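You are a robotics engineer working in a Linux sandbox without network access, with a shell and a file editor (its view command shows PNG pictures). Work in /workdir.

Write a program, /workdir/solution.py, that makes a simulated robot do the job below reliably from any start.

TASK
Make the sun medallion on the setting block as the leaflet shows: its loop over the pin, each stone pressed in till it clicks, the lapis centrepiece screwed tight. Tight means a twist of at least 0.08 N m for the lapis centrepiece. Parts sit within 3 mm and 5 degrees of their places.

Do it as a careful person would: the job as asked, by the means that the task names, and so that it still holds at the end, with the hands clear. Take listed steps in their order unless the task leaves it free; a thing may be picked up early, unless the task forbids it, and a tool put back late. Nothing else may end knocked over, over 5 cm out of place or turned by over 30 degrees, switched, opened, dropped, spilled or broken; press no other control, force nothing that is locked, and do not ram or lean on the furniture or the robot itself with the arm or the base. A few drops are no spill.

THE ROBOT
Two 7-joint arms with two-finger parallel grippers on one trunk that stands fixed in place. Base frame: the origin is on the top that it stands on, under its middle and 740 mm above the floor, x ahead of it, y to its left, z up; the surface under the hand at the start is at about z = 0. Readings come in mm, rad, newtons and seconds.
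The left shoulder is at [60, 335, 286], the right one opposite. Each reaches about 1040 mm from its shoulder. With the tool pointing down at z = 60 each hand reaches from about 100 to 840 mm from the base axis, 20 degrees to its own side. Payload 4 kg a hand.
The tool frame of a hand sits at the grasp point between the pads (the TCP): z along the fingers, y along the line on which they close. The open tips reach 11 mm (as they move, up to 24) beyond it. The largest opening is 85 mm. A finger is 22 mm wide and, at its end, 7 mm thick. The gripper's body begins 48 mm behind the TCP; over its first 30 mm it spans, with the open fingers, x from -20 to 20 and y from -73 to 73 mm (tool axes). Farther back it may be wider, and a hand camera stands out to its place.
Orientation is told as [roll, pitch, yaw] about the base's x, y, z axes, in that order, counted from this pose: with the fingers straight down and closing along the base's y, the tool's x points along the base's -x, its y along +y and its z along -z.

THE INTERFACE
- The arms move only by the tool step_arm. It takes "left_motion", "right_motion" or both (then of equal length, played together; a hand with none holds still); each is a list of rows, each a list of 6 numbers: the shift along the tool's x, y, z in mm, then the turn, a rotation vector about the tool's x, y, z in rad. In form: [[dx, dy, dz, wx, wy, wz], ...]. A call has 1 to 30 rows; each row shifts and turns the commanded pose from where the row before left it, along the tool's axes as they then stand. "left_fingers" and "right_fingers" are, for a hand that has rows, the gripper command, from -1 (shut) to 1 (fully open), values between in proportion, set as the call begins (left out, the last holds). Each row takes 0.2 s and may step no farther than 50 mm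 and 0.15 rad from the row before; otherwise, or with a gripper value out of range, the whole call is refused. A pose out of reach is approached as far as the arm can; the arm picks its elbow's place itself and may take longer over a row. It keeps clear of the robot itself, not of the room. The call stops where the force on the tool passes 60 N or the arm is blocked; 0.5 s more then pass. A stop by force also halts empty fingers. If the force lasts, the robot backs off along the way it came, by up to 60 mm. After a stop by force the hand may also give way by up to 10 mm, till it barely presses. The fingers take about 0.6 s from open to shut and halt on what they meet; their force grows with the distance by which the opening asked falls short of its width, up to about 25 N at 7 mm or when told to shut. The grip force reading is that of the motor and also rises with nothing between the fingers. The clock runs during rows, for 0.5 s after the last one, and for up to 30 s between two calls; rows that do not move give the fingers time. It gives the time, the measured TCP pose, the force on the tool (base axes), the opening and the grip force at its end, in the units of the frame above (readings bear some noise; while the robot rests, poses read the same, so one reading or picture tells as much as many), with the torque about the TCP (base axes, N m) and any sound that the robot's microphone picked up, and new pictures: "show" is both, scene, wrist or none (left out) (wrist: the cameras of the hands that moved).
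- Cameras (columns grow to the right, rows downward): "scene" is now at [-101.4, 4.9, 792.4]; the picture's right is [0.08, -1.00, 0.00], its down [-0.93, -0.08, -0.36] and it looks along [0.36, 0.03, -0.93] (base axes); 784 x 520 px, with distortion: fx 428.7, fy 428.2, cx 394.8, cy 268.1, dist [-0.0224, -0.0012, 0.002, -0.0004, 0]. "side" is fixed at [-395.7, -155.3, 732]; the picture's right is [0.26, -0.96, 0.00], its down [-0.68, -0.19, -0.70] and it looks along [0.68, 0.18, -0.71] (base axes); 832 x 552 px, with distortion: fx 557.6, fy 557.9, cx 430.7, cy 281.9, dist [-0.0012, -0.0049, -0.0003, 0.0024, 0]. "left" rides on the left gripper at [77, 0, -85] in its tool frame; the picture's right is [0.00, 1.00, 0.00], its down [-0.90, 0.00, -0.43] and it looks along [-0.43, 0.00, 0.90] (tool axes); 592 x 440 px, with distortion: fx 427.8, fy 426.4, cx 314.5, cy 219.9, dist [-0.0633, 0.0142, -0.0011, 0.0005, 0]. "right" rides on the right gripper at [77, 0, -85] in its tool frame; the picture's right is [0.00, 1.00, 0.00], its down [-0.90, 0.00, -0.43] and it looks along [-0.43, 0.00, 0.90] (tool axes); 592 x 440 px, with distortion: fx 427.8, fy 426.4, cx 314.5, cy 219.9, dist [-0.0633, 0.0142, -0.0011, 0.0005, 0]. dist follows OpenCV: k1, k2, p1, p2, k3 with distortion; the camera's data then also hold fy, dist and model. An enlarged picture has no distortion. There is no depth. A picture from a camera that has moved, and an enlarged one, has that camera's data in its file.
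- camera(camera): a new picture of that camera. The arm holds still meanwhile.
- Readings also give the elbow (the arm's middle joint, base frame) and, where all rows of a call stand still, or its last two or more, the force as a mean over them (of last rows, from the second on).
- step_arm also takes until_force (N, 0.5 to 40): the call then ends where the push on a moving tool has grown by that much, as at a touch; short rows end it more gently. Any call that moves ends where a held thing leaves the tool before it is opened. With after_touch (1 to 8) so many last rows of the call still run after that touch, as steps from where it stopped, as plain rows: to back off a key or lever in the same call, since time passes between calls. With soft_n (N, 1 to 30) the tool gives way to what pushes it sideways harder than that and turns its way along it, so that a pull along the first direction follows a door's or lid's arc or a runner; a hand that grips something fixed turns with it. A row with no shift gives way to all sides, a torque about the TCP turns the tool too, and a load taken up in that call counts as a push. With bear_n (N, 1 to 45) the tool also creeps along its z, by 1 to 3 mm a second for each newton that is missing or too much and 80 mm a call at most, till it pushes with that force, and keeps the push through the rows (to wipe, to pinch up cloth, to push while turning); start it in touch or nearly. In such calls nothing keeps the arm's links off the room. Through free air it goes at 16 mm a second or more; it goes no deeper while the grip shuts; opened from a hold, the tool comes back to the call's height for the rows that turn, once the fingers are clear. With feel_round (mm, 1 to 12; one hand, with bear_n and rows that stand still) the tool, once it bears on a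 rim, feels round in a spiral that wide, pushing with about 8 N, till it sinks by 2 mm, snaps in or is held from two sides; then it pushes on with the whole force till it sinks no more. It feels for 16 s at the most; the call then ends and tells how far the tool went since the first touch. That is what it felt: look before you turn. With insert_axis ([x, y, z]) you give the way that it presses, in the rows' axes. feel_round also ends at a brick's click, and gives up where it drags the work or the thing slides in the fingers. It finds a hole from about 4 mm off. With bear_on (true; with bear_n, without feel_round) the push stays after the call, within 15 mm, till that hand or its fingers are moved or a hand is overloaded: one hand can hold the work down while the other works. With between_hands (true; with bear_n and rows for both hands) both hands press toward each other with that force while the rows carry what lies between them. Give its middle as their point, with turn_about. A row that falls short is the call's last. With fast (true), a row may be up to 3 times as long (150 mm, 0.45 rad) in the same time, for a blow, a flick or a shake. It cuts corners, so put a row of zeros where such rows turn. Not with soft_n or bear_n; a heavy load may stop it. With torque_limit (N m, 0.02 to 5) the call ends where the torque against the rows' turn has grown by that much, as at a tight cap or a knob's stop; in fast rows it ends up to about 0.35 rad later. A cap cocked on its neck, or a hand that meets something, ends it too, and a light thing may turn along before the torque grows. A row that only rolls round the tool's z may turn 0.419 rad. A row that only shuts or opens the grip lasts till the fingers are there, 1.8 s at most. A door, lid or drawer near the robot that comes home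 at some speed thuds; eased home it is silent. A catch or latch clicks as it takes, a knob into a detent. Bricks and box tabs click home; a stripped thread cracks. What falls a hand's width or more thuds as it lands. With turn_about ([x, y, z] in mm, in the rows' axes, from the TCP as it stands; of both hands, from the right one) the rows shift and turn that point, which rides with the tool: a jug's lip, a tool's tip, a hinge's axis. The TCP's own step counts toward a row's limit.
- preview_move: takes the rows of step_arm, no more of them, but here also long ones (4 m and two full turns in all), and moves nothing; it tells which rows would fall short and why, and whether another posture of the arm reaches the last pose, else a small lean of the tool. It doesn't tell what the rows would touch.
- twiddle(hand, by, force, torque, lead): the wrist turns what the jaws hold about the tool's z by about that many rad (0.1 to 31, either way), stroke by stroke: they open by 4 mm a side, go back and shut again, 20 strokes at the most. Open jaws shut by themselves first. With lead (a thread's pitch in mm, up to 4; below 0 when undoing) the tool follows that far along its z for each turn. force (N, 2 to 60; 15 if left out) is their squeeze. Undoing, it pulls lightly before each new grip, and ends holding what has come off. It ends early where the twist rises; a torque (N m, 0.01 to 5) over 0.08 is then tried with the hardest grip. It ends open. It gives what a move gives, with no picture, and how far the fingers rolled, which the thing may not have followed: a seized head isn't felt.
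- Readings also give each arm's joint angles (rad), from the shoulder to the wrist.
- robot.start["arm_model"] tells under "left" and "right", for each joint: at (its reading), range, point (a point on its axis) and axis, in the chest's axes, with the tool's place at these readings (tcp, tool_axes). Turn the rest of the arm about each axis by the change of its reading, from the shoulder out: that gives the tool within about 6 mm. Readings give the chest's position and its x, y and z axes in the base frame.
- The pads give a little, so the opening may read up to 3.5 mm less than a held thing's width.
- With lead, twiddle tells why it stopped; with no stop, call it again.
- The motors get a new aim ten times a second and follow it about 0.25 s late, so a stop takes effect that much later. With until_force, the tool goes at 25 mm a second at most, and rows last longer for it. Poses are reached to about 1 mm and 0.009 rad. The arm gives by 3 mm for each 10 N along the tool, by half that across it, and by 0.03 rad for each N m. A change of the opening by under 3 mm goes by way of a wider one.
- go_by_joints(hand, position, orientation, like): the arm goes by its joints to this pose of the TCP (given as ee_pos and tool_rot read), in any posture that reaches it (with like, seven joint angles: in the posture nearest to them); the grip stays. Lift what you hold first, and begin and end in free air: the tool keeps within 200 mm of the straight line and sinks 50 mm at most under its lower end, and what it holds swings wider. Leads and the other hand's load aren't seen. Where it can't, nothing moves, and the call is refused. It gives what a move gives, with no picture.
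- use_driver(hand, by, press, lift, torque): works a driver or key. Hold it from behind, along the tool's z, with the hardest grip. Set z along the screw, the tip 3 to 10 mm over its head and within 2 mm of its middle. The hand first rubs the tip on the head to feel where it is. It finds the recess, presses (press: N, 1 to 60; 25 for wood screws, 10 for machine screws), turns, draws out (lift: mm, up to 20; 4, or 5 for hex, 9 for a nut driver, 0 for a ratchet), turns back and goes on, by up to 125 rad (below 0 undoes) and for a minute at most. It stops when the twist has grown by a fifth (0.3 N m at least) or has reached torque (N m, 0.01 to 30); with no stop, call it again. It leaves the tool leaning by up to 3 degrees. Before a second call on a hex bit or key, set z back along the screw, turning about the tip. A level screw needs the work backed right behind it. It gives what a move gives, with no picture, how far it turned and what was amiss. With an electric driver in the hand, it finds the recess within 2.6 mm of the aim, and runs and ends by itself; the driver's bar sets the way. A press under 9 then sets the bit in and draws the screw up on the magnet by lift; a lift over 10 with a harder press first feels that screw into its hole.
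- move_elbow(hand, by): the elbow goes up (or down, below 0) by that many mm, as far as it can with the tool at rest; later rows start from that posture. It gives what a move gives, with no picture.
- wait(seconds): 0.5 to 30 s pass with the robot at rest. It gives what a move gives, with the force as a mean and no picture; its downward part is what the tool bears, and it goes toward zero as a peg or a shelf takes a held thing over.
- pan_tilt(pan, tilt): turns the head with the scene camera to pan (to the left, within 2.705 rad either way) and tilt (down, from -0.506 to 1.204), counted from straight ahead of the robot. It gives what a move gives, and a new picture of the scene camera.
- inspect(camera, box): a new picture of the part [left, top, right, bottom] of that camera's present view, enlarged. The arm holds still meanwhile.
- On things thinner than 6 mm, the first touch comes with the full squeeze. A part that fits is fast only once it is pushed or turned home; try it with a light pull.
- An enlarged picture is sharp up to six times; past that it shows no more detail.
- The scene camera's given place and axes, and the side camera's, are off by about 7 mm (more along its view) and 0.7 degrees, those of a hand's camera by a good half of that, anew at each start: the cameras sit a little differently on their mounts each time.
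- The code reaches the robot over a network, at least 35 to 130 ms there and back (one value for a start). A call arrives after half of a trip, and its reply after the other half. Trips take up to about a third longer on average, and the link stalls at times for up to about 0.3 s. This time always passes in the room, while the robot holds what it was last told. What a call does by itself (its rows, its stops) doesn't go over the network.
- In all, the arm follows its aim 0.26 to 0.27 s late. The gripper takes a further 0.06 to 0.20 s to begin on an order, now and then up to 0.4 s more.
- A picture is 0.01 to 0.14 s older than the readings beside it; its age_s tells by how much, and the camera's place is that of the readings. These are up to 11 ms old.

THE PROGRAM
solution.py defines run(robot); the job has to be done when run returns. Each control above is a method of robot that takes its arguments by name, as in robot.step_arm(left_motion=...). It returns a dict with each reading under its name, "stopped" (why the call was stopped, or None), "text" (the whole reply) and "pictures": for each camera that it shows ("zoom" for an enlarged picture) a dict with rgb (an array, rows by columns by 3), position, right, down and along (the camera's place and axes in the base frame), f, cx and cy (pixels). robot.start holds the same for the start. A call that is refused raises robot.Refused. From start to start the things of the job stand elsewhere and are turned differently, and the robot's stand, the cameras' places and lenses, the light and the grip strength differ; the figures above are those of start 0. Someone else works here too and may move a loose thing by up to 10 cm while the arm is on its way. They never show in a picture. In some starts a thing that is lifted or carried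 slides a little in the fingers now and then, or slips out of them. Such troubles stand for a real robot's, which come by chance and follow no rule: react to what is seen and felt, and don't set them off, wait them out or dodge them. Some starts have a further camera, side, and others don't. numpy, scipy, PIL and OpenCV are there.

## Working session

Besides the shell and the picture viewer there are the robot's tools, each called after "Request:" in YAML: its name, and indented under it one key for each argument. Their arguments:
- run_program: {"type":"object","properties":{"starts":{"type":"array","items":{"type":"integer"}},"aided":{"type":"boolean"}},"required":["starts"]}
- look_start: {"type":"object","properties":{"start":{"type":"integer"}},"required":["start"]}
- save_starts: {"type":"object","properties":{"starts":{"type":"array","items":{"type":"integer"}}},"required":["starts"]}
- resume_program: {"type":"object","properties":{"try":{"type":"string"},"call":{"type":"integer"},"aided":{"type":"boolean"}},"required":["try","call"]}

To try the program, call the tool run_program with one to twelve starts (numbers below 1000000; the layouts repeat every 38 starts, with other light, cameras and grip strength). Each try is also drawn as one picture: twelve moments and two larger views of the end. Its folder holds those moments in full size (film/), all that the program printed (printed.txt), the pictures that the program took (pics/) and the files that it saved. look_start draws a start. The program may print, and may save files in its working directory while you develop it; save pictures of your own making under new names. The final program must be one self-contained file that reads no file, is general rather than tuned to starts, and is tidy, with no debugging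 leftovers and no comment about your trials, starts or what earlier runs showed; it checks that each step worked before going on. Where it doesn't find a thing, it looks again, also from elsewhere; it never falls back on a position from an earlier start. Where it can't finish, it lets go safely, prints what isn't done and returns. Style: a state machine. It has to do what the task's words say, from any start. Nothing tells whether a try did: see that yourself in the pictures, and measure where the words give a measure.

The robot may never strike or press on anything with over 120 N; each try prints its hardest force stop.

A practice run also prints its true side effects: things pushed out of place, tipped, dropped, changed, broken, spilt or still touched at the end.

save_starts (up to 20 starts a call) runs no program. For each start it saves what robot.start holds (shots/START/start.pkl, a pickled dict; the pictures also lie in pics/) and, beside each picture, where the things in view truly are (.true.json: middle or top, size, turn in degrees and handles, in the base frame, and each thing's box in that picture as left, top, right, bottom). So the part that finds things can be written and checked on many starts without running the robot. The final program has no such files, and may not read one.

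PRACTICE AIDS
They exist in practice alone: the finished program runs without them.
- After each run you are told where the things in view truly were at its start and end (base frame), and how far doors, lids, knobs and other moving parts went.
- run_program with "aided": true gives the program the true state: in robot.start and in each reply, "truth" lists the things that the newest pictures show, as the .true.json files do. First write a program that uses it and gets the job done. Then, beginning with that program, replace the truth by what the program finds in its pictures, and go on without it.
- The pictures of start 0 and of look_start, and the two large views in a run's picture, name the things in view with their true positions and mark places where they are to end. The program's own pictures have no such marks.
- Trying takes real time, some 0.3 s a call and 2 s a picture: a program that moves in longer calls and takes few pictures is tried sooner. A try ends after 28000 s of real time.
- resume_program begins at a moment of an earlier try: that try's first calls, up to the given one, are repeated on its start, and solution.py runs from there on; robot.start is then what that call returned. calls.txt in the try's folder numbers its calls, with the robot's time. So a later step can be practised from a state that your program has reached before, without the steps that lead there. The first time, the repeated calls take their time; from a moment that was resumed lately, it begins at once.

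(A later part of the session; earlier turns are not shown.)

```bash
cd /workdir && cat dev/p4*.py && cat dev/p5*.py
```

```text
# ---------------------------------------------------------------------------- the robot's body

class Arm:
    """Kinematics of one arm, on batches of joint angles."""

    UPPER, FORE, WRIST, SIDESTEP = 420.8, 314.4, 309.5, 24.6

    def __init__(self, start, name):
        model, chest = start["arm_model"][name], np.array(start["chest position"])
        self.side = 1 if name == "left" else -1
        self.at = np.array(model["at"])
        self.low, self.high = np.array(model["range"]).T
        self.points = np.array(model["point"]) + chest
        self.lines = np.array(model["axis"]) / np.linalg.norm(model["axis"], axis=1)[:, None]
        self.tcp = np.array(model["tcp"]) + chest
        self.axes = Rotation.from_matrix(np.array(model["tool_axes"]).T).as_matrix()
        self.shoulder = at_height(self.points[0], self.points[1, 2])

    def forward(self, joints):
        """TCP, tool axes, and each joint's point and axis."""
        joints = np.atleast_2d(joints)
        turned, moved, points, lines = np.tile(np.eye(3), (len(joints), 1, 1)), np.zeros((len(joints), 3)), [], []
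        for point, line, angle in zip(self.points, self.lines, (joints - self.at).T):
            points.append(turned @ point + moved)
            lines.append(turned @ line)
            cross = np.cross(np.eye(3), line)
            angle = angle[:, None, None]
            turned = turned @ (np.eye(3) + np.sin(angle) * cross + (1 - np.cos(angle)) * (cross @ cross))
            moved = points[-1] - turned @ point
        return turned @ self.tcp + moved, turned @ self.axes, np.stack(points, 1), np.stack(lines, 1)

    def follow(self, joints, places, axes):
        """The postures nearest to these that reach the poses, and whether they do."""
        joints = np.array(joints, float, ndmin=2)
        for _ in range(10):
            tcp, now, points, lines = self.forward(joints)
            error = np.c_[(places - tcp) / 300, Rotation.from_matrix(axes @ now.transpose(0, 2, 1)).as_rotvec()]
            if np.abs(error).max() < 5e-4:
                break
            rates = np.concatenate([np.cross(lines, tcp[:, None] - points) / 300, lines], 2)
            step = (rates @ np.linalg.solve(rates.transpose(0, 2, 1) @ rates + 1e-3 * np.eye(6), error[..., None]))[..., 0]
            joints += step * np.minimum(1, 0.4 / (np.abs(step).max(1, keepdims=True) + 1e-9))
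        return joints, np.linalg.norm(error, axis=1) < 5e-3

    def reach(self, places, axes):
        """Postures for these poses with the elbow up, over the line from the shoulder to the wrist."""
        places, axes = np.atleast_2d(places), np.reshape(axes, (-1, 3, 3))
        wrist = places - self.WRIST * axes[:, :, 2] - self.shoulder
        out, span = np.hypot(wrist[:, 0], wrist[:, 1]) + 1e-6, np.clip(np.linalg.norm(wrist, axis=1), 200, 730)
        heading = np.arctan2(wrist[:, 1], wrist[:, 0]) - self.side * np.arcsin(np.minimum(self.SIDESTEP / out, 1))
        upper, fore = self.UPPER, self.FORE
        joints = np.zeros((len(places), 7))
        joints[:, 0] = -self.side * heading
        joints[:, 1] = np.arctan2(out, wrist[:, 2]) - np.arccos((upper ** 2 + span ** 2 - fore ** 2) / (2 * upper * span))
        joints[:, 3] = np.arccos((span ** 2 - upper ** 2 - fore ** 2) / (2 * upper * fore))
        pitch = np.arctan2((axes[:, :, 2] * radial(heading)).sum(1), axes[:, 2, 2]) % (2 * np.pi)
        joints[:, 5] = pitch - joints[:, 1] - joints[:, 3]
        _, now, _, lines = self.forward(joints)
        joints[:, 6] = np.arctan2((np.cross(now[:, :, 0], axes[:, :, 0]) * lines[:, 6]).sum(1),
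                                  (now[:, :, 0] * axes[:, :, 0]).sum(1))
        joints, reached = self.follow(joints, places, axes)
        joints[:, 6] = wrap(joints[:, 6])
        return joints, reached

    def slack(self, joints):
        """How far each posture stays from the nearest joint limit."""
        return np.minimum(joints - self.low, self.high - joints).min(-1)

    def link_balls(self, points):
        """Balls that cover the upper arm, forearm and wrist, for each posture's joint points."""
        balls = [(points[:, 1] + (points[:, 3] - points[:, 1]) * s, 58) for s in np.linspace(0.2, 0.8, 5)]
        balls += [(points[:, 3], 70)]
        balls += [(points[:, 3] + (points[:, 5] - points[:, 3]) * s, 46) for s in np.linspace(0.2, 0.85, 5)]
        balls += [(points[:, 5], 56)]
        return np.stack([np.c_[place, np.full(len(place), radius)] for place, radius in balls], 1)

    def column_balls(self):
        return np.r_[chain(at_height(self.shoulder, 15), at_height(self.shoulder, 240), 52, 8), [[*self.shoulder, 72]]]


def hand_balls(gap):
    """Balls that cover the hand in its tool frame; the fingertips come first."""
    tip, half = tip_reach(gap), gap / 2
    balls = [(x, s * (half + 3.5), tip - z, 4.5) for z in (4.5, 13) for s in (-1, 1) for x in (-7, 0, 7)]
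    balls += [(x, s * (half + 8), tip - 26, 9) for s in (-1, 1) for x in (-4, 4)]
    balls += [(x, s * (half + 12), tip - 43, 13) for s in (-1, 1) for x in (-4, 4)]
    balls += [(x, s * (32 + 0.27 * gap), z, 18) for s in (-1, 1) for x in (-4, 4) for z in (-42, -66)]
    balls += [(0, s * 20, -72, 24) for s in (-1, 1)]
    balls += [(0, 0, z, 41) for z in (-105, -135, -170, -205, -240, -270)]
    balls += [(81, 0, -95, 22), (62, 0, -120, 18)] + [(55, y, -150, 21) for y in (-30, 0, 30)]
    return np.array(balls, float)


def finger_hulls(gap, margin):
    """Convex bodies round the fingers, in the tool frame, as far as the hand's camera sees them."""
    tip, half = tip_reach(gap), gap / 2
    hulls = []
    for s in (-1, 1):
        pad = [(x * (11 + margin), s * y, z) for x in (-1, 1) for y, z in
               ((half - margin, tip + margin), (half + 8 + margin, tip + margin), (half + 16 + margin, tip - 8),
                (half - margin, tip - 45), (half + 20 + margin, tip - 45))]
        link = [(x * (18 + margin), s * y, z) for x in (-1, 1) for y, z in
                ((half - margin, tip - 36), (half + 28 + margin, tip - 30), (10, -60), (78, -60))]
        hulls += [np.array(pad, float), np.array(link, float)]
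    return hulls


MAST_BALLS = np.r_[[(*radial(a)[:2] * 28, 20, 24) for a in np.arange(8) * np.pi / 4], [(0, 0, 65, 34)],
                   [(x, y, 106, 16) for x in (-98, -78, -55, -30, 30, 55) for y in (-13, 13)],
                   chain([0, 0, 115], [-160, 0, 740], 18, 30), [(-150, 0, 790, 85)]]


def placed(balls, places, axes):
    """Balls of a tool frame in the base frame, for each pose."""
    centres = places[:, None] + balls[:, :3] @ axes.transpose(0, 2, 1)
    return np.concatenate([centres, np.broadcast_to(balls[:, 3:], (*centres.shape[:2], 1))], 2)


def arm_balls(arm, joints, gap):
    """Balls that cover a whole arm in one posture."""
    tcp, axes, points, _ = arm.forward(joints)
    return np.r_[arm.column_balls(), arm.link_balls(points)[0], placed(hand_balls(gap), tcp, axes)[0]]


# ---------------------------------------------------------------------------- the room

class Part:
    """A part by its kind, the middle of its foot, its axes, and how far off that place may be."""

    def __init__(self, kind, place, doubt):
        self.kind, self.place, self.axes, self.doubt = kind, place, np.eye(3), doubt
        self.sightings = 1
        # Its width where it is gripped, its reach and height, and the fingertips' height over its foot in the grip.
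        self.width, self.radius, self.top, self.tips = {
            "plate": (16.0, PLATE_REACH, STUD_TOP, 4.4), "lapis": (28.0, 14.0, 20.0, 2.8),
            "turquoise": (16.0, 8.0, 15.0, 6.8)}.get(kind, (16.0, 8.0, 15.0, 5.3))

    def posts(self):
        """Upright cylinders (x, y, radius, top) round it."""
        x, y, z = self.place
        if self.kind == "plate":
            return [(x, y, self.radius, z + SEAT_FLOOR), (x, y, 47, z + SEAT_RIM), (x, y, 8.5, z + self.top)]
        return [(x, y, self.radius + 0.5, z + self.top)]

    def balls(self):
        """Balls that cover it, in its own axes."""
        if self.kind != "plate":
            return np.array([[0, 0, self.top / 2, self.radius + 1]])
        rings = np.concatenate([r * radial(np.arange(n) * 2 * np.pi / n) for r, n in ((66, 32), (48, 16), (30, 8))])
        return np.c_[rings + 3 * UP, np.full(len(rings), 4.0)]


class Room:
    """What is known to stand on the table, and how near a set of balls comes to it."""

    def __init__(self):
        self.leaflet = None
        self.block = None        # middle of its top
        self.block_turn = None   # bearing of the loop pin
        self.loose = []          # the parts that lie about
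        self.plate = None        # the plate, once it lies on the block
        self.fitted = []         # the gems that are fast on it

    def posts(self, leave_out):
        """Upright cylinders (x, y, radius, top) round the block and the parts, but for one of these."""
        posts = [post for part in self.loose + self.fitted if part is not leave_out for post in part.posts()]
        if self.plate is not None:
            posts += self.plate.posts()[2:]
        if self.block is not None:
            posts.append((*self.block[:2], BLOCK_RADIUS + 1.5, BLOCK_TOP))
            if self.block_turn is None:
                posts.append((*self.block[:2], 82, PIN_TOP))
            else:
                posts += [(*(self.block + radius * radial(self.block_turn + bearing))[:2], 2.5, PIN_TOP)
                          for radius, bearing in PINS]
                posts += [(*(self.block + 57 * radial(self.block_turn + (k + 0.5) * np.pi / 2))[:2], 22, 9) for k in range(4)]
        return np.array(posts, float).reshape(-1, 4)

    def clearance(self, balls, leave_out=None):
        """The least distance from each set of balls to the things, the leaflet and the wall behind it."""
        centres, radii = balls[..., :3], balls[..., 3]
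        least = np.full(radii.shape, 500.0)
        for x, y, radius, top in self.posts(leave_out):
            out, over = level_distance(centres, [x, y]) - radius, centres[..., 2] - top
            least = np.minimum(least, np.where((out > 0) & (over > 0), np.hypot(out, over), np.maximum(out, over)))
        if self.leaflet is not None:
            local = centres - self.leaflet.foot
            back, beside = local @ self.leaflet.back, np.abs(local @ self.leaflet.side) - LEAFLET_HALF
            face = (local[..., 2] * LEAFLET_RUN - back * LEAFLET_TOP) / np.hypot(LEAFLET_RUN, LEAFLET_TOP)
            card = np.maximum(np.maximum(face, beside - 6), local[..., 2] - LEAFLET_TOP - 6) - 4
            least = np.minimum(least, np.minimum(card, LEAFLET_DEPTH + 10 - back))
        return (least - radii).min(-1)

    def hide_in(self, view):
        """Marks the leaflet, the block and the mast in a view."""
        view.hide_balls(MAST_BALLS[:-1] + [0, 0, 0, 4])
        if self.leaflet is not None:
            view.hide(self.leaflet.corners(5))
        if self.block is not None:
            ring = radial(np.arange(24) * np.pi / 12)
            view.hide(np.r_[self.block + BLOCK_RADIUS * ring, at_height(self.block, 0) + 55 * ring])

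    def take_in(self, view, middle, half, step, doubt):
        """Brings the list of loose gems up to date with what a view shows."""
        missed = [part for part in self.loose if part.kind != "plate" and part.place[2] == 0]
        for kind, place in find_gems(view, middle, half, step):
            same = [gem for gem in missed if gem.kind == kind and level_distance(gem.place, place) < gem.doubt + doubt + 5]
            if not same:
                self.loose.append(Part(kind, place, doubt))
                continue
            gem = min(same, key=lambda gem: level_distance(gem.place, place))
            missed.remove(gem)
            gem.sightings += 1
            if doubt <= gem.doubt:
                gem.place, gem.doubt = place, doubt
        for gem in missed:
            around = gem.place + 8 * UP + (gem.radius + 6 + gem.doubt / 2) * radial(np.arange(12) * np.pi / 6)
            if doubt <= 2 * gem.doubt and view.sees(view.project(around)).all() and np.abs(around - middle)[:, :2].max() < half:
                self.loose.remove(gem)


def ball_gap(balls, others):
    """The least distance from each set of balls to the other balls."""
    squares = (balls[..., :3] ** 2).sum(-1)[..., None] + (others[:, :3] ** 2).sum(-1) - 2 * balls[..., :3] @ others[:, :3].T
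    return (np.sqrt(np.maximum(squares, 0)) - others[:, 3] - balls[..., 3:]).min((-1, -2))


# ---------------------------------------------------------------------------- a hand

class Trouble(Exception):
    """A step went otherwise than planned."""


class NoWay(Trouble):
    """The arm can't get to a pose."""


class Hand:
    """One arm with its gripper and camera."""

    def __init__(self, robot, name, room):
        self.robot, self.name, self.room = robot, name, room
        self.arm = Arm(robot.start, name)
        self.other = None
        self.mount, self.calibrated = np.zeros(6), False
        self.load = np.zeros((0, 4))   # balls round what it holds, in the tool frame
        self.parked = False
        self.sounds = []               # what was heard while it moved and hasn't been dealt with
        self.read(robot.start)
        self.aim, self.aim_axes = self.place, self.axes

    def read(self, reply):
        self.place = np.array(reply[self.name + "_ee_pos"])
        self.axes = Rotation.from_euler("xyz", reply[self.name + "_tool_rot"]).as_matrix() @ TOOL_DOWN
        self.joints = np.array(reply[self.name + "_joint angles"])
        self.force = np.array(reply[self.name + "_force"])
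        self.gap = reply[self.name + "_finger_gap"]
        self.stopped = reply["stopped"]
        self.fell_short = "out of reach" in reply["text"]
        for line in reply["text"].splitlines():
            if line.startswith("heard:"):
                self.sounds += line[6:].replace(",", " ").split()

    def heard(self, sound):
        """How often a sound was heard since the last asking."""
        count = self.sounds.count(sound)
        self.sounds = [other for other in self.sounds if other != sound]
        return count

    def balls(self):
        return arm_balls(self.arm, self.joints, self.gap)

    def room_for(self, joints, gap=None, poses=None, leave_out=None, others=None):
        """The least clearance of the arm in each posture: with its load, or without at exact poses of the tool."""
        tcp, axes, points, _ = self.arm.forward(joints)
        if poses is not None:
            tcp, axes = poses
        shape = hand_balls(self.gap if gap is None else gap)
        hand, links = placed(np.r_[shape, self.load] if poses is None else shape, tcp, axes), self.arm.link_balls(points)
        whole = np.concatenate([hand, links], 1)
        fixed = np.r_[MAST_BALLS, self.other.arm.column_balls() if others is None else others]
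        above_table = hand[:, 16:len(shape), 2] - shape[16:, 3]
        beside_shelves = 610 - np.abs(links[:, :6, 1]) - links[:, :6, 3]
        return np.min([self.room.clearance(whole, leave_out), ball_gap(whole, fixed) - 4,
                       ball_gap(hand, self.arm.column_balls()) - 4, above_table.min(1), beside_shelves.min(1)], 0)

    def try_poses(self, places, axes, lifts, gap=None, leave_out=None, from_above=False):
        """Rates tool poses that are approached along the tool's z, or from above, from these distances, farthest first.

        Gives the postures at the first distance and the least clearance on the way; that is -inf if out of reach.
        """
        places, axes = np.atleast_2d(places), np.reshape(axes, (-1, 3, 3))
        back = np.tile(UP, (len(axes), 1)) if from_above else -axes[:, :, 2]
        first, good = self.arm.reach(places + lifts[0] * back, axes)
        joints, least = first.copy(), np.full(len(places), 500.0)
        for lift in lifts:
            good &= self.arm.slack(joints) > 0.1
            if not good.any():
                break
            poses = places[good] + lift * back[good], axes[good]
            joints[good], reached = self.arm.follow(joints[good], *poses)
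            room = self.room_for(joints[good], gap, poses, leave_out)
            least[good] = np.minimum(least[good], np.where(reached, room, -np.inf))
        good &= (self.arm.slack(joints) > 0.1) & (joints[:, 3] > 0.3)
        return first, np.where(good, least, -np.inf)

    def sight(self, part, places, axes):
        """How far the camera's line of sight to a part stays from what could hide it, for each tool pose."""
        ends, parts = places + axes @ CAMERA_AT, np.linspace(0.12, 1, 14)[:, None]
        line = (part.place + 3 * UP) * (1 - parts) + ends[:, None] * parts
        line = np.concatenate([line, np.zeros((*line.shape[:2], 1))], 2)
        return np.minimum(self.room.clearance(line, part), ball_gap(line, MAST_BALLS))

    def effort(self, joints):
        """A cost for going to these postures and working there."""
        return (np.abs(joints - self.joints).max(-1) + 4 * np.clip(0.45 - self.arm.slack(joints), 0, None)
                + np.abs(joints[..., 2] * np.sin(joints[..., 1])) + np.abs(joints[..., 4]))

    def postures_round(self, headings, out, height):
        """Postures with the tool upright, at these headings and this distance from the shoulder."""
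        places = at_height(self.arm.shoulder, height) + out * radial(headings)
        return self.arm.reach(places, np.array([tool_axes(h + np.pi) for h in headings]))[0]

    def rests(self):
        """Folded postures over the arm's own base, the usual one first."""
        return self.postures_round(-self.arm.side * np.array([0.25, 0.9, -0.5, 1.5, -1.2, 2.2, -2.0, 2.8]), 130, 440)

    def between(self, a, b):
        return np.linspace(a, b, int(np.abs((b - a) * [2, 2, 1, 2, 1, 1, 0.5]).max() / 0.05) + 3)

    def route(self, goal, others=None):
        """Postures that lead to the goal through free air, each joined to the last by a straight run of the joints."""
        ends = np.array([self.joints, goal])
        need = min(14.0, self.room_for(ends, others=others).min() - 2.5)

        def free(a, b):
            way = self.between(a, b)
            tcp = self.arm.forward(way)[0]
            return tcp[:, 2].min() > min(tcp[0, 2], tcp[-1, 2]) - 25 and self.room_for(way, others=others).min() > need

        if free(*ends):
            return [goal]
        tcp, axes, _, _ = self.arm.forward(ends)
        stops = [self.arm.follow(ends, tcp + shift, axes)[0] for shift in (60 * UP, 150 * UP, 260 * UP, -70 * axes[:, :, 2])]
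        headings = -self.arm.side * np.linspace(-0.6, 2.9, 11)
        stops += [self.postures_round(headings, *shape) for shape in ((130, 440), (210, 260), (300, 180), (380, 330))]
        stops = np.concatenate(stops)
        stops = np.concatenate([np.c_[stops[:, :6], np.full(len(stops), roll)] for roll in ends[:, 6]])
        stops = stops[(self.arm.slack(stops) > 0.05) & (self.room_for(stops, others=others) > need + 4)]
        nodes = np.r_[ends, stops]
        costs = np.abs(nodes[:, None] - nodes).max(-1) + 0.3 * np.abs(nodes[:, None] - nodes)[..., :6].sum(-1) + 0.4
        checked = set()
        for _ in range(400):
            before = dijkstra(costs, indices=1, return_predecessors=True)[1]
            if before[0] < 0:
                break
            path = [0]
            while path[-1] != 1:
                path.append(before[path[-1]])
            for a, b in zip(path, path[1:]):
                if (a, b) not in checked and not free(nodes[a], nodes[b]):
                    costs[a, b] = costs[b, a] = np.inf
                    break
                checked.add((a, b))
            else:
                return list(nodes[path[1:]])
        raise NoWay(f"the {self.name} arm finds no free way")

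    def run_joints(self, joints, pose=None):
        place, axes = pose or [part[0] for part in self.arm.forward(joints)[:2]]
        angles = Rotation.from_matrix(axes @ TOOL_DOWN).as_euler("xyz")
        try:
            self.read(self.robot.go_by_joints(hand=self.name, position=place.tolist(), orientation=angles.tolist(),
                                              like=joints.tolist()))
        except self.robot.Refused as refusal:
            raise NoWay(f"the {self.name} arm can't go there: {refusal}")
        self.aim, self.aim_axes = (self.place, self.axes) if self.stopped else (place, axes)
        if self.stopped:
            raise Trouble(f"the {self.name} arm was stopped: {self.stopped}")

    def park(self, clear_of=None):
        """Folds the arm away; with clear_of (balls), into a posture that leaves those free."""
        if self.parked and (clear_of is None or ball_gap(self.balls()[9:], clear_of) > 30):
            return
        rests = self.rests()
        rests = rests[self.room_for(rests, others=self.other.balls()) > 15]
        if clear_of is not None:
            gaps = [ball_gap(arm_balls(self.arm, rest, self.gap)[9:], clear_of) for rest in rests]
            rests = rests[np.argsort(-np.minimum(gaps, 45), kind="stable")]
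        for rest in rests[:3]:
            rest[6] = np.clip(self.joints[6], -2.0, 2.0)
            try:
                for joints in self.route(rest, self.other.balls()):
                    self.run_joints(joints)
            except NoWay:
                continue
            self.parked = True
            return
        raise NoWay(f"the {self.name} arm can't be folded away")

    def travel(self, place, axes, joints, reach_on=0.0):
        """Goes through free air to a pose, with the other arm out of the way, also of a further approach."""
        self.other.park()
        way = self.route(joints)
        last = self.arm.follow(joints, place + reach_on * axes[:, 2], axes)[0][0]
        swept = np.concatenate([np.linspace(a, b, 5) for a, b in zip([self.joints] + way, way + [last])])
        self.other.park(np.concatenate([arm_balls(self.arm, posture, self.gap)[9:] for posture in swept]))
        self.parked = False
        for stop in way[:-1]:
            self.run_joints(stop)
        self.run_joints(joints, (place, axes))

    def rows_to(self, place, axes, step):
        spin = Rotation.from_matrix(self.aim_axes.T @ axes).as_rotvec()
        count = min(28, int(max(np.linalg.norm(place - self.aim) / step, np.linalg.norm(spin) / 0.08)) + 1)
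        return [[*((self.aim_axes @ rotation(spin * i / count)).T @ (place - self.aim) / count).tolist(),
                 *(spin / count).tolist()] for i in range(count)]

    def step(self, rows, gap=None, **options):
        if gap is not None:
            options[self.name + "_fingers"] = float(np.clip(2 * gap / FULL_GAP - 1, -1, 1))
        self.read(self.robot.step_arm(**{self.name + "_motion": rows}, **options))

    def move(self, place, axes=None, step=20.0, rest=0, **options):
        """Goes straight to a pose; tells whether it got there without being stopped."""
        axes = self.aim_axes if axes is None else axes
        way = place - self.aim
        self.step(self.rows_to(place, axes, step) + [[0.0] * 6] * rest, **options)
        if self.stopped and "row's line" in self.stopped:
            self.aim, self.aim_axes = self.aim + way * ((self.place - self.aim) @ way) / (way @ way + 1e-9), axes
        elif self.stopped or self.fell_short:
            self.aim, self.aim_axes = self.place, self.axes
            return False
        else:
            self.aim, self.aim_axes = place, axes
        return not self.stopped

    def go(self, place, axes=None, **options):
        """Like move, but through free air, where nothing should stop it."""
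        if not self.move(place, axes, **options):
            raise Trouble(f"the {self.name} hand didn't get there: {self.stopped or 'it fell short'}")

    def lower(self, place, force):
        """Goes slowly toward a place, till it pushes with this force; tells whether it touched."""
        self.move(place, step=2.0, until_force=force)
        return bool(self.stopped)

    def settle(self):
        self.step([[0.0] * 6])

    def set_gap(self, gap):
        """Opens or shuts the fingers and waits for them."""
        self.step([[0.0] * 6] * 6, gap)

    def look(self, at=None, radius=None, margin=None):
        """A picture from the hand's camera, with the fingers masked; with at and radius, enlarged round that point."""
        if at is None:
            picture = self.robot.camera(camera=self.name)["pictures"][self.name]
        else:
            picture = self.robot.inspect(camera=self.name, box=self.box_round(at, radius))["pictures"]["zoom"]
        view = View(picture, self.mount)
        for hull in finger_hulls(self.gap, margin or (1.0 if self.calibrated else 6.0)):
            view.hide(self.place + hull @ self.axes.T)
        return view

    def camera_for(self, place, axes):
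        """The view, without its picture, that the camera would have with the tool at this pose."""
        picture = self.robot.start["pictures"][self.name]
        turned = axes @ CAMERA_AXES
        return View(dict(picture, position=place + axes @ CAMERA_AT, right=turned[:, 0], down=turned[:, 1],
                         along=turned[:, 2]), self.mount)

    def box_round(self, at, radius):
        view = self.camera_for(self.place, self.axes)
        size = np.array(view.rgb.shape[1::-1], float)
        half = size / size[1] * min(radius * view.focal[0] / np.linalg.norm(at - view.origin), size[1] / 2)
        middle = np.clip(view.project(at), half, size - half)
        return [int(round(edge)) for edge in np.r_[middle - half, middle + half]]
```

```bash
cd /workdir && sed -n 1,330p dev/p6_job.py
```

```text
# ---------------------------------------------------------------------------- the job

class Hopeless(Exception):
    """The job can't be finished."""


class Grip:
    """A hand's pose for gripping a part, the opening on the way there, and the way back from it."""

    def __init__(self, hand, place, axes, joints, gap, back):
        self.hand, self.place, self.axes, self.joints, self.gap, self.back = hand, place, axes, joints, gap, back


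# Kinds of grip in the order of preference: the tool's lean, how far the part sits from the middle of the pads,
# by how much the fingers open wider than the part, and the clearance that the arm needs.
GRIP_STYLES = ((0.0, 0, 11, 4.0), (0.0, 6, 10, 3.0), (0.0, 6, 6, 1.5), (0.2, 0, 10, 3.0), (0.2, 6, 8, 2.0),
               (0.35, 0, 10, 3.0), (0.35, 6, 8, 2.0), (0.5, 5, 8, 2.0), (0.62, 5, 6, 0.5))


YAWS = np.arange(24) * np.pi / 12
HOVER = 80.0          # distance from which a grip is approached
HEAD_DOUBT = 25.0     # how far off a place seen from the head may be
TABLE_MIDDLE, TABLE_HALF = np.array([220.0, 0.0, 0.0]), 540.0


class Job:
    """The state machine: each state is a method that does its step and returns the next state."""

    def __init__(self, robot):
        self.robot, self.room = robot, Room()
        self.hands = [Hand(robot, name, self.room) for name in ("left", "right")]
        self.hands[0].other, self.hands[1].other = self.hands[::-1]
        self.hand = self.hands[0]          # the hand at work
        self.steps = [("plate", None), *SEATS, ("lapis", None)]
        self.part = None                   # the loose part that is being fetched
        self.held = None                   # the part in the hand, with its pose in the tool frame
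        self.last_seen = None              # where a part that went missing last was
        self.head_shift = np.zeros(3)      # correction of the head camera's place
        self.phantoms = []                 # what the head camera took for a part and a closer look didn't confirm
        self.unseen = np.zeros((0, 3))     # spots of the table that the present search hasn't seen
        self.setbacks = 0

    @property
    def kind(self):
        return self.steps[0][0]

    def work(self):
        state = self.survey
        while state is not None:
            try:
                state = state()
            except (Trouble, self.robot.Refused) as trouble:
                print(f"Setback: {trouble}")
                self.setbacks += 1
                state = self.recover if self.setbacks <= 8 else self.give_up
            except Hopeless as reason:
                print(f"Stopping: {reason}")
                state = self.give_up

    # ------------------------------------------------------------------------ looking

    def head_view(self, picture, arms=True):
        view = View(dict(picture, position=np.array(picture["position"]) + self.head_shift))
        self.room.hide_in(view)
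        for hand in self.hands:
            view.hide_balls(hand.balls() + [0, 0, 0, 6])
        return view

    def take_in(self, view, middle, half, step, doubt):
        """Notes the gems that a view shows and the spots of the table that it covers."""
        self.room.take_in(view, middle, half, step, doubt)
        if doubt >= HEAD_DOUBT:
            self.room.loose = [part for part in self.room.loose if part.doubt < HEAD_DOUBT or not any(
                part.kind == kind and level_distance(part.place, place) < 12 for kind, place in self.phantoms)]
        covered = np.abs(self.unseen - middle)[:, :2].max(1) < half - 15
        for shift in 11 * radial(np.arange(4) * np.pi / 2):
            covered &= view.sees(view.project(self.unseen + shift))
        self.unseen = self.unseen[~covered]

    def note_plate(self, view, middle, half, doubt):
        """Looks for the loose plate in a view, on the table or on the block; gives it, or None."""
        found = find_plate(view, middle, half)
        if found is None:
            return None
        place, bearing, margin = found
        plate = next((part for part in self.room.loose if part.kind == "plate"), None)
        if plate is None:
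            plate = Part("plate", place, doubt)
            self.room.loose.append(plate)
        plate.place, plate.axes, plate.doubt = place, turn(bearing), max(doubt, 10.0)
        if doubt < HEAD_DOUBT and margin > 0.015:
            place, axes, fit = fit_plate(view, place, plate.axes, False)
            if fit > 0.5:
                plate.place, plate.axes, plate.doubt = place, axes, 1.0
        return plate

    def look_round(self, hand, middle, half):
        """Takes a picture with a hand's camera and notes the parts that it shows."""
        view = hand.look()
        self.room.hide_in(view)
        self.take_in(view, middle, half, 1.0, 4.0)
        if self.kind == "plate":
            self.note_plate(view, middle, half, 4.0)
        return view

    def look_from_head(self, tiles):
        """Looks the table over with the head camera, in so many enlarged tiles each way."""
        for hand in self.hands:
            hand.park()
        picture = self.robot.pan_tilt(pan=0.0, tilt=1.204)["pictures"]["scene"]
        view = self.head_view(picture)
        if self.kind == "plate":
            self.note_plate(view, TABLE_MIDDLE, TABLE_HALF, HEAD_DOUBT)
        size = np.array(picture["rgb"].shape[1::-1])
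        for corner in np.ndindex(tiles, tiles):
            if tiles > 1:
                box = np.r_[np.multiply(corner, 0.45), np.multiply(corner, 0.45) + 0.55] * np.tile(size, 2)
                view = self.head_view(self.robot.inspect(camera="scene", box=np.int32(box).tolist())["pictures"]["zoom"])
            self.take_in(view, TABLE_MIDDLE, TABLE_HALF, 1.5, HEAD_DOUBT)

    def peer_at(self, spot):
        """Looks at a spot of the table with whichever hand's camera best sees it; tells whether one could."""
        axes = np.array([tool_axes(yaw, lean) for lean in (0.0, 0.45, -0.45) for yaw in YAWS[::2]])
        places = spot - axes @ (CAMERA_AT + 270 * CAMERA_AXES[:, 2] + [25, 0, 0])
        options = []
        for hand in self.hands:
            joints, room = hand.try_poses(places, axes, [0])
            sight = hand.sight(Part("lapis", spot, 0.0), places, axes)
            worth = np.minimum(sight, 20) / 4 - hand.effort(joints) - 3 * np.abs(axes[:, 2, 0]) - 2 * hand.parked
            options += [(worth[i], hand, i, joints[i]) for i in np.flatnonzero((room > 15) & (sight > -2))]
        for _, hand, i, joints in sorted(options, key=lambda option: -option[0])[:4]:
            try:
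                hand.travel(places[i], axes[i], joints)
            except NoWay:
                continue
            self.hand = hand
            self.look_round(hand, spot, 200)
            return True
        return False

    # ------------------------------------------------------------------------ getting ready

    def survey(self):
        """Finds the leaflet and the block, folds the arms away and looks the table over."""
        room, picture = self.room, self.robot.start["pictures"]["scene"]
        for pan in (None, 0.0, -0.5, 0.5):
            if pan is not None:
                picture = self.robot.pan_tilt(pan=pan, tilt=1.1)["pictures"]["scene"]
            view = self.head_view(picture)
            room.leaflet = room.leaflet or find_leaflet(view)
            if room.block is None:
                room.block = find_block(view, np.array([300.0, 0.0]), 420)
            if room.leaflet is not None:
                for hand in self.hands[::-1]:
                    hand.park()
                if room.block is not None:
                    self.look_from_head(1)
                    return self.calibrate
        raise Hopeless("the leaflet and the setting block weren't found")

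    def calibrate(self):
        """Measures the block, its pins and a hand camera's mounting error, from four sides; one hand at a time."""
        room = self.room
        plates = [part.place for part in room.loose if part.kind == "plate"] or [room.block]
        self.hand = hand = max((hand for hand in self.hands if not hand.calibrated),
                               key=lambda hand: level_distance(hand.arm.shoulder, plates[0]))
        heading = np.arctan2(*(room.block - hand.arm.shoulder)[1::-1])
        stands = [(2.1, 135, 25), (0.7, 195, -45), (-0.7, 130, -25), (-2.1, 185, 45)]
        centre, views = room.block, []
        for roll, height, aside in stands if hand.joints[6] < 0 else stands[::-1]:
            axes = tool_axes(heading + np.pi + roll + 0.1 * self.setbacks)
            places = at_height(centre, height) + np.outer([1, 0.5, 0], axes @ [0.4 * (height - 135), aside, 0])
            joints, clear = hand.try_poses(places, np.array([axes] * 3), [0])
            if clear.max() < 15:
                continue
            best = np.argmax(clear >= 15)
            hand.travel(places[best], axes, joints[best])
            hand.settle()
            views.append(hand.look())
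            if len(views) == 1 and room.block_turn is None:
                centre = find_block(views[0], centre, 150)
                if centre is None:
                    raise Trouble(f"the {hand.name} camera doesn't show the block")
        if len(views) < 3:
            raise Trouble(f"the {hand.name} hand can't look at the block from enough sides")
        mount, centre, fit = fit_mount(views, centre)
        bearing, clearness = find_pins(views, centre)
        if fit < 0.5 or clearness < 1.2:
            raise Trouble(f"the {hand.name} camera doesn't show the block clearly")
        hand.mount, hand.calibrated = mount, True
        if room.block_turn is None:
            self.head_shift = centre - room.block
            for part in room.loose:
                part.place = part.place + self.head_shift
            room.leaflet.foot += self.head_shift
        room.block, room.block_turn = centre, bearing
        for view in views:
            room.hide_in(view)
            self.take_in(view, centre, 230, 1.2, 4.0)
        if not hand.other.calibrated:
            return self.calibrate
        self.setbacks = 0
        return self.find

    # ------------------------------------------------------------------------ fetching a part

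    def candidates(self):
        """The loose parts that would do for the present step, the surest and handiest first."""
        parts = [part for part in self.room.loose if part.kind == self.kind]
        return sorted(parts, key=lambda part: level_distance(part.place, self.hand.arm.shoulder)
                      + 0.5 * level_distance(part.place, self.room.block) + 600 * (part.sightings < 2 and part.doubt > 5))

    def table_spots(self):
        x, y = np.meshgrid(np.arange(-180.0, 640, 20), np.arange(-500.0, 501, 20))
        spots = np.c_[x.ravel(), y.ravel(), np.full(x.size, 8.0)]
        balls = np.c_[spots, np.zeros(len(spots))][:, None]
        fixed = np.concatenate([MAST_BALLS] + [hand.arm.column_balls() for hand in self.hands])
        return spots[(self.room.clearance(balls) > 4) & (ball_gap(balls, fixed) > 4)]

    def find(self):
        """Makes sure that a part for the present step is known, searching ever more widely."""
        if self.last_seen is not None:
            spot, self.last_seen = self.last_seen, None
            self.peer_at(at_height(spot, 0.0))
        if self.candidates():
            return self.approach
        self.unseen = self.table_spots()
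        self.look_from_head(2)
        for _ in range(2):
            for _ in range(12):
                if self.candidates():
                    return self.approach
                if not len(self.unseen):
                    break
                crowd = (level_distance(self.unseen[:, None], self.unseen) < 90).sum(1)
                spot = self.unseen[np.argmax(np.sqrt(crowd) * np.exp(-level_distance(self.unseen, self.room.block) / 200))]
                radius = 15 if self.peer_at(at_height(spot, 0.0)) else 60
                self.unseen = self.unseen[level_distance(self.unseen, spot) > radius]
            self.unseen = self.table_spots()
        if self.candidates():
            return self.approach
        raise Hopeless(f"no {self.kind} was found")

    def target(self):
        """Where the foot of the present step's part is to end, and its axes there."""
        plate = self.room.plate
        if self.kind == "plate":
            return self.room.block, turn(self.room.block_turn)
        if self.kind == "lapis":
            return plate.place + HUB_TOP * UP, plate.axes
        return plate.place + SEAT_CIRCLE * plate.axes @ radial(np.radians(self.steps[0][1])) + SEAT_FLOOR * UP, plate.axes

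    def grip_places(self, part, foot, axes, shifts):
        """The TCP's places for gripping a part that stands at foot, so far along the pads, with these tool axes."""
        slope = axes[:, 2, 0]
        corner = (SEAT_FLOOR if part.kind == "plate" else 0.0) + 1.4 + 11 * np.abs(slope) + shifts * slope
        return (foot + np.outer(np.maximum(part.tips, corner), UP) - tip_reach(part.width) * axes[:, :, 2]
                - shifts[:, None] * axes[:, :, 0])

    def choose_grip(self, part):
        """The best way to grip a part: upright where there is room, else leaning; None if there is none."""
        flat = part.kind == "plate"
        goal, goal_axes = self.target()
        for lean, shift, spare, need in GRIP_STYLES:
            ways = [(yaw, side, end) for side in {lean, -lean} for end in {shift, -shift} for yaw in YAWS]
            axes, shifts = np.array([tool_axes(*way[:2]) for way in ways]), np.array(ways)[:, 2]
            places, gap, options = self.grip_places(part, part.place, axes, shifts), part.width + spare, []
            # The pads must come low enough to meet the part's side, and the plate is gripped in their middle.
            low = (places[:, 2] + 24 * axes[:, 2, 2] + shifts * axes[:, 2, 0] < part.place[2] + 9.5) & (not (flat and shift))
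            for hand in self.hands:
                joints, room = hand.try_poses(places, axes, [HOVER, 50, 25, 0], gap, part, flat)
                back = np.tile(UP, (len(axes), 1)) if flat else -axes[:, :, 2]
                sight = np.minimum(*[hand.sight(part, places + lift * back, axes) for lift in (HOVER, 24)])
                stays = np.abs(axes - hand.aim_axes).max((1, 2)) < 0.02
                worth = (np.minimum(room, 9) / 3 + np.minimum(sight, 12) / 4 - hand.effort(joints)
                         - 2.5 * hand.parked + 1.5 * stays)
                if flat and part.doubt < 5:
                    carried = goal_axes @ part.axes.T @ axes
                    ends, end_room = hand.try_poses(self.grip_places(part, goal, carried, shifts), carried, [30, 0],
                                                    gap, part, True)
                    worth += (axes[:, :, 0] @ part.axes[:, 0]) / 2 - 4 * np.clip(0.45 - hand.arm.slack(ends), 0, None)
                    room = np.minimum(room, end_room)
                options += [(worth[i], Grip(hand, places[i], axes[i], joints[i], gap, back[i]))
                            for i in np.flatnonzero((room > need) & (sight > 0) & low)]
            if options:
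                return max(options, key=lambda option: option[0])[1]
        return None

    def forget(self, part):
        if part.doubt >= HEAD_DOUBT:
            self.phantoms.append((part.kind, part.place))
        if part in self.room.loose:
            self.room.loose.remove(part)

    def approach(self):
        """Brings a hand over the part and looks, till the part lies where the hand is aimed."""
        part = self.candidates()[0]
        for _ in range(5):
            grip, before, sightings = self.choose_grip(part), part.place, part.sightings
            if grip is None:
                if part.doubt > 5 and self.peer_at(part.place) and part.doubt < 5 and part in self.room.loose:
                    continue
                self.forget(part)
                if part.doubt < 5:
                    raise Trouble(f"there is no room to grip the {part.kind}")
                return self.find
            self.hand = hand = grip.hand
            if abs(hand.gap - grip.gap) > 8:
                hand.set_gap(grip.gap)
            hand.travel(grip.place + HOVER * grip.back, grip.axes, grip.joints, HOVER)
            part.sightings, part.doubt = sightings, max(part.doubt, 4.0)
            view = self.look_round(hand, part.place, 130)
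            seen = part.doubt < 2 if part.kind == "plate" else part.sightings > sightings
            if not seen:
                self.forget(part)
                self.last_seen = before
                return self.find
            again = self.choose_grip(part)
            if again and again.hand is hand and np.allclose(again.axes, grip.axes) and level_distance(part.place, before) < 20:
                self.part, self.grip = part, again
                return self.grasp
        raise Trouble(f"the {part.kind} gives no steady aim")

    def measure_loose(self, part):
        """Measures a part from close by; tells whether it is there."""
        if part.kind == "plate":
            place, axes, fit = fit_plate(self.hand.look(), part.place, part.axes, False)
            if fit < 0.4:
                return False
            part.place, part.axes = place, axes
```

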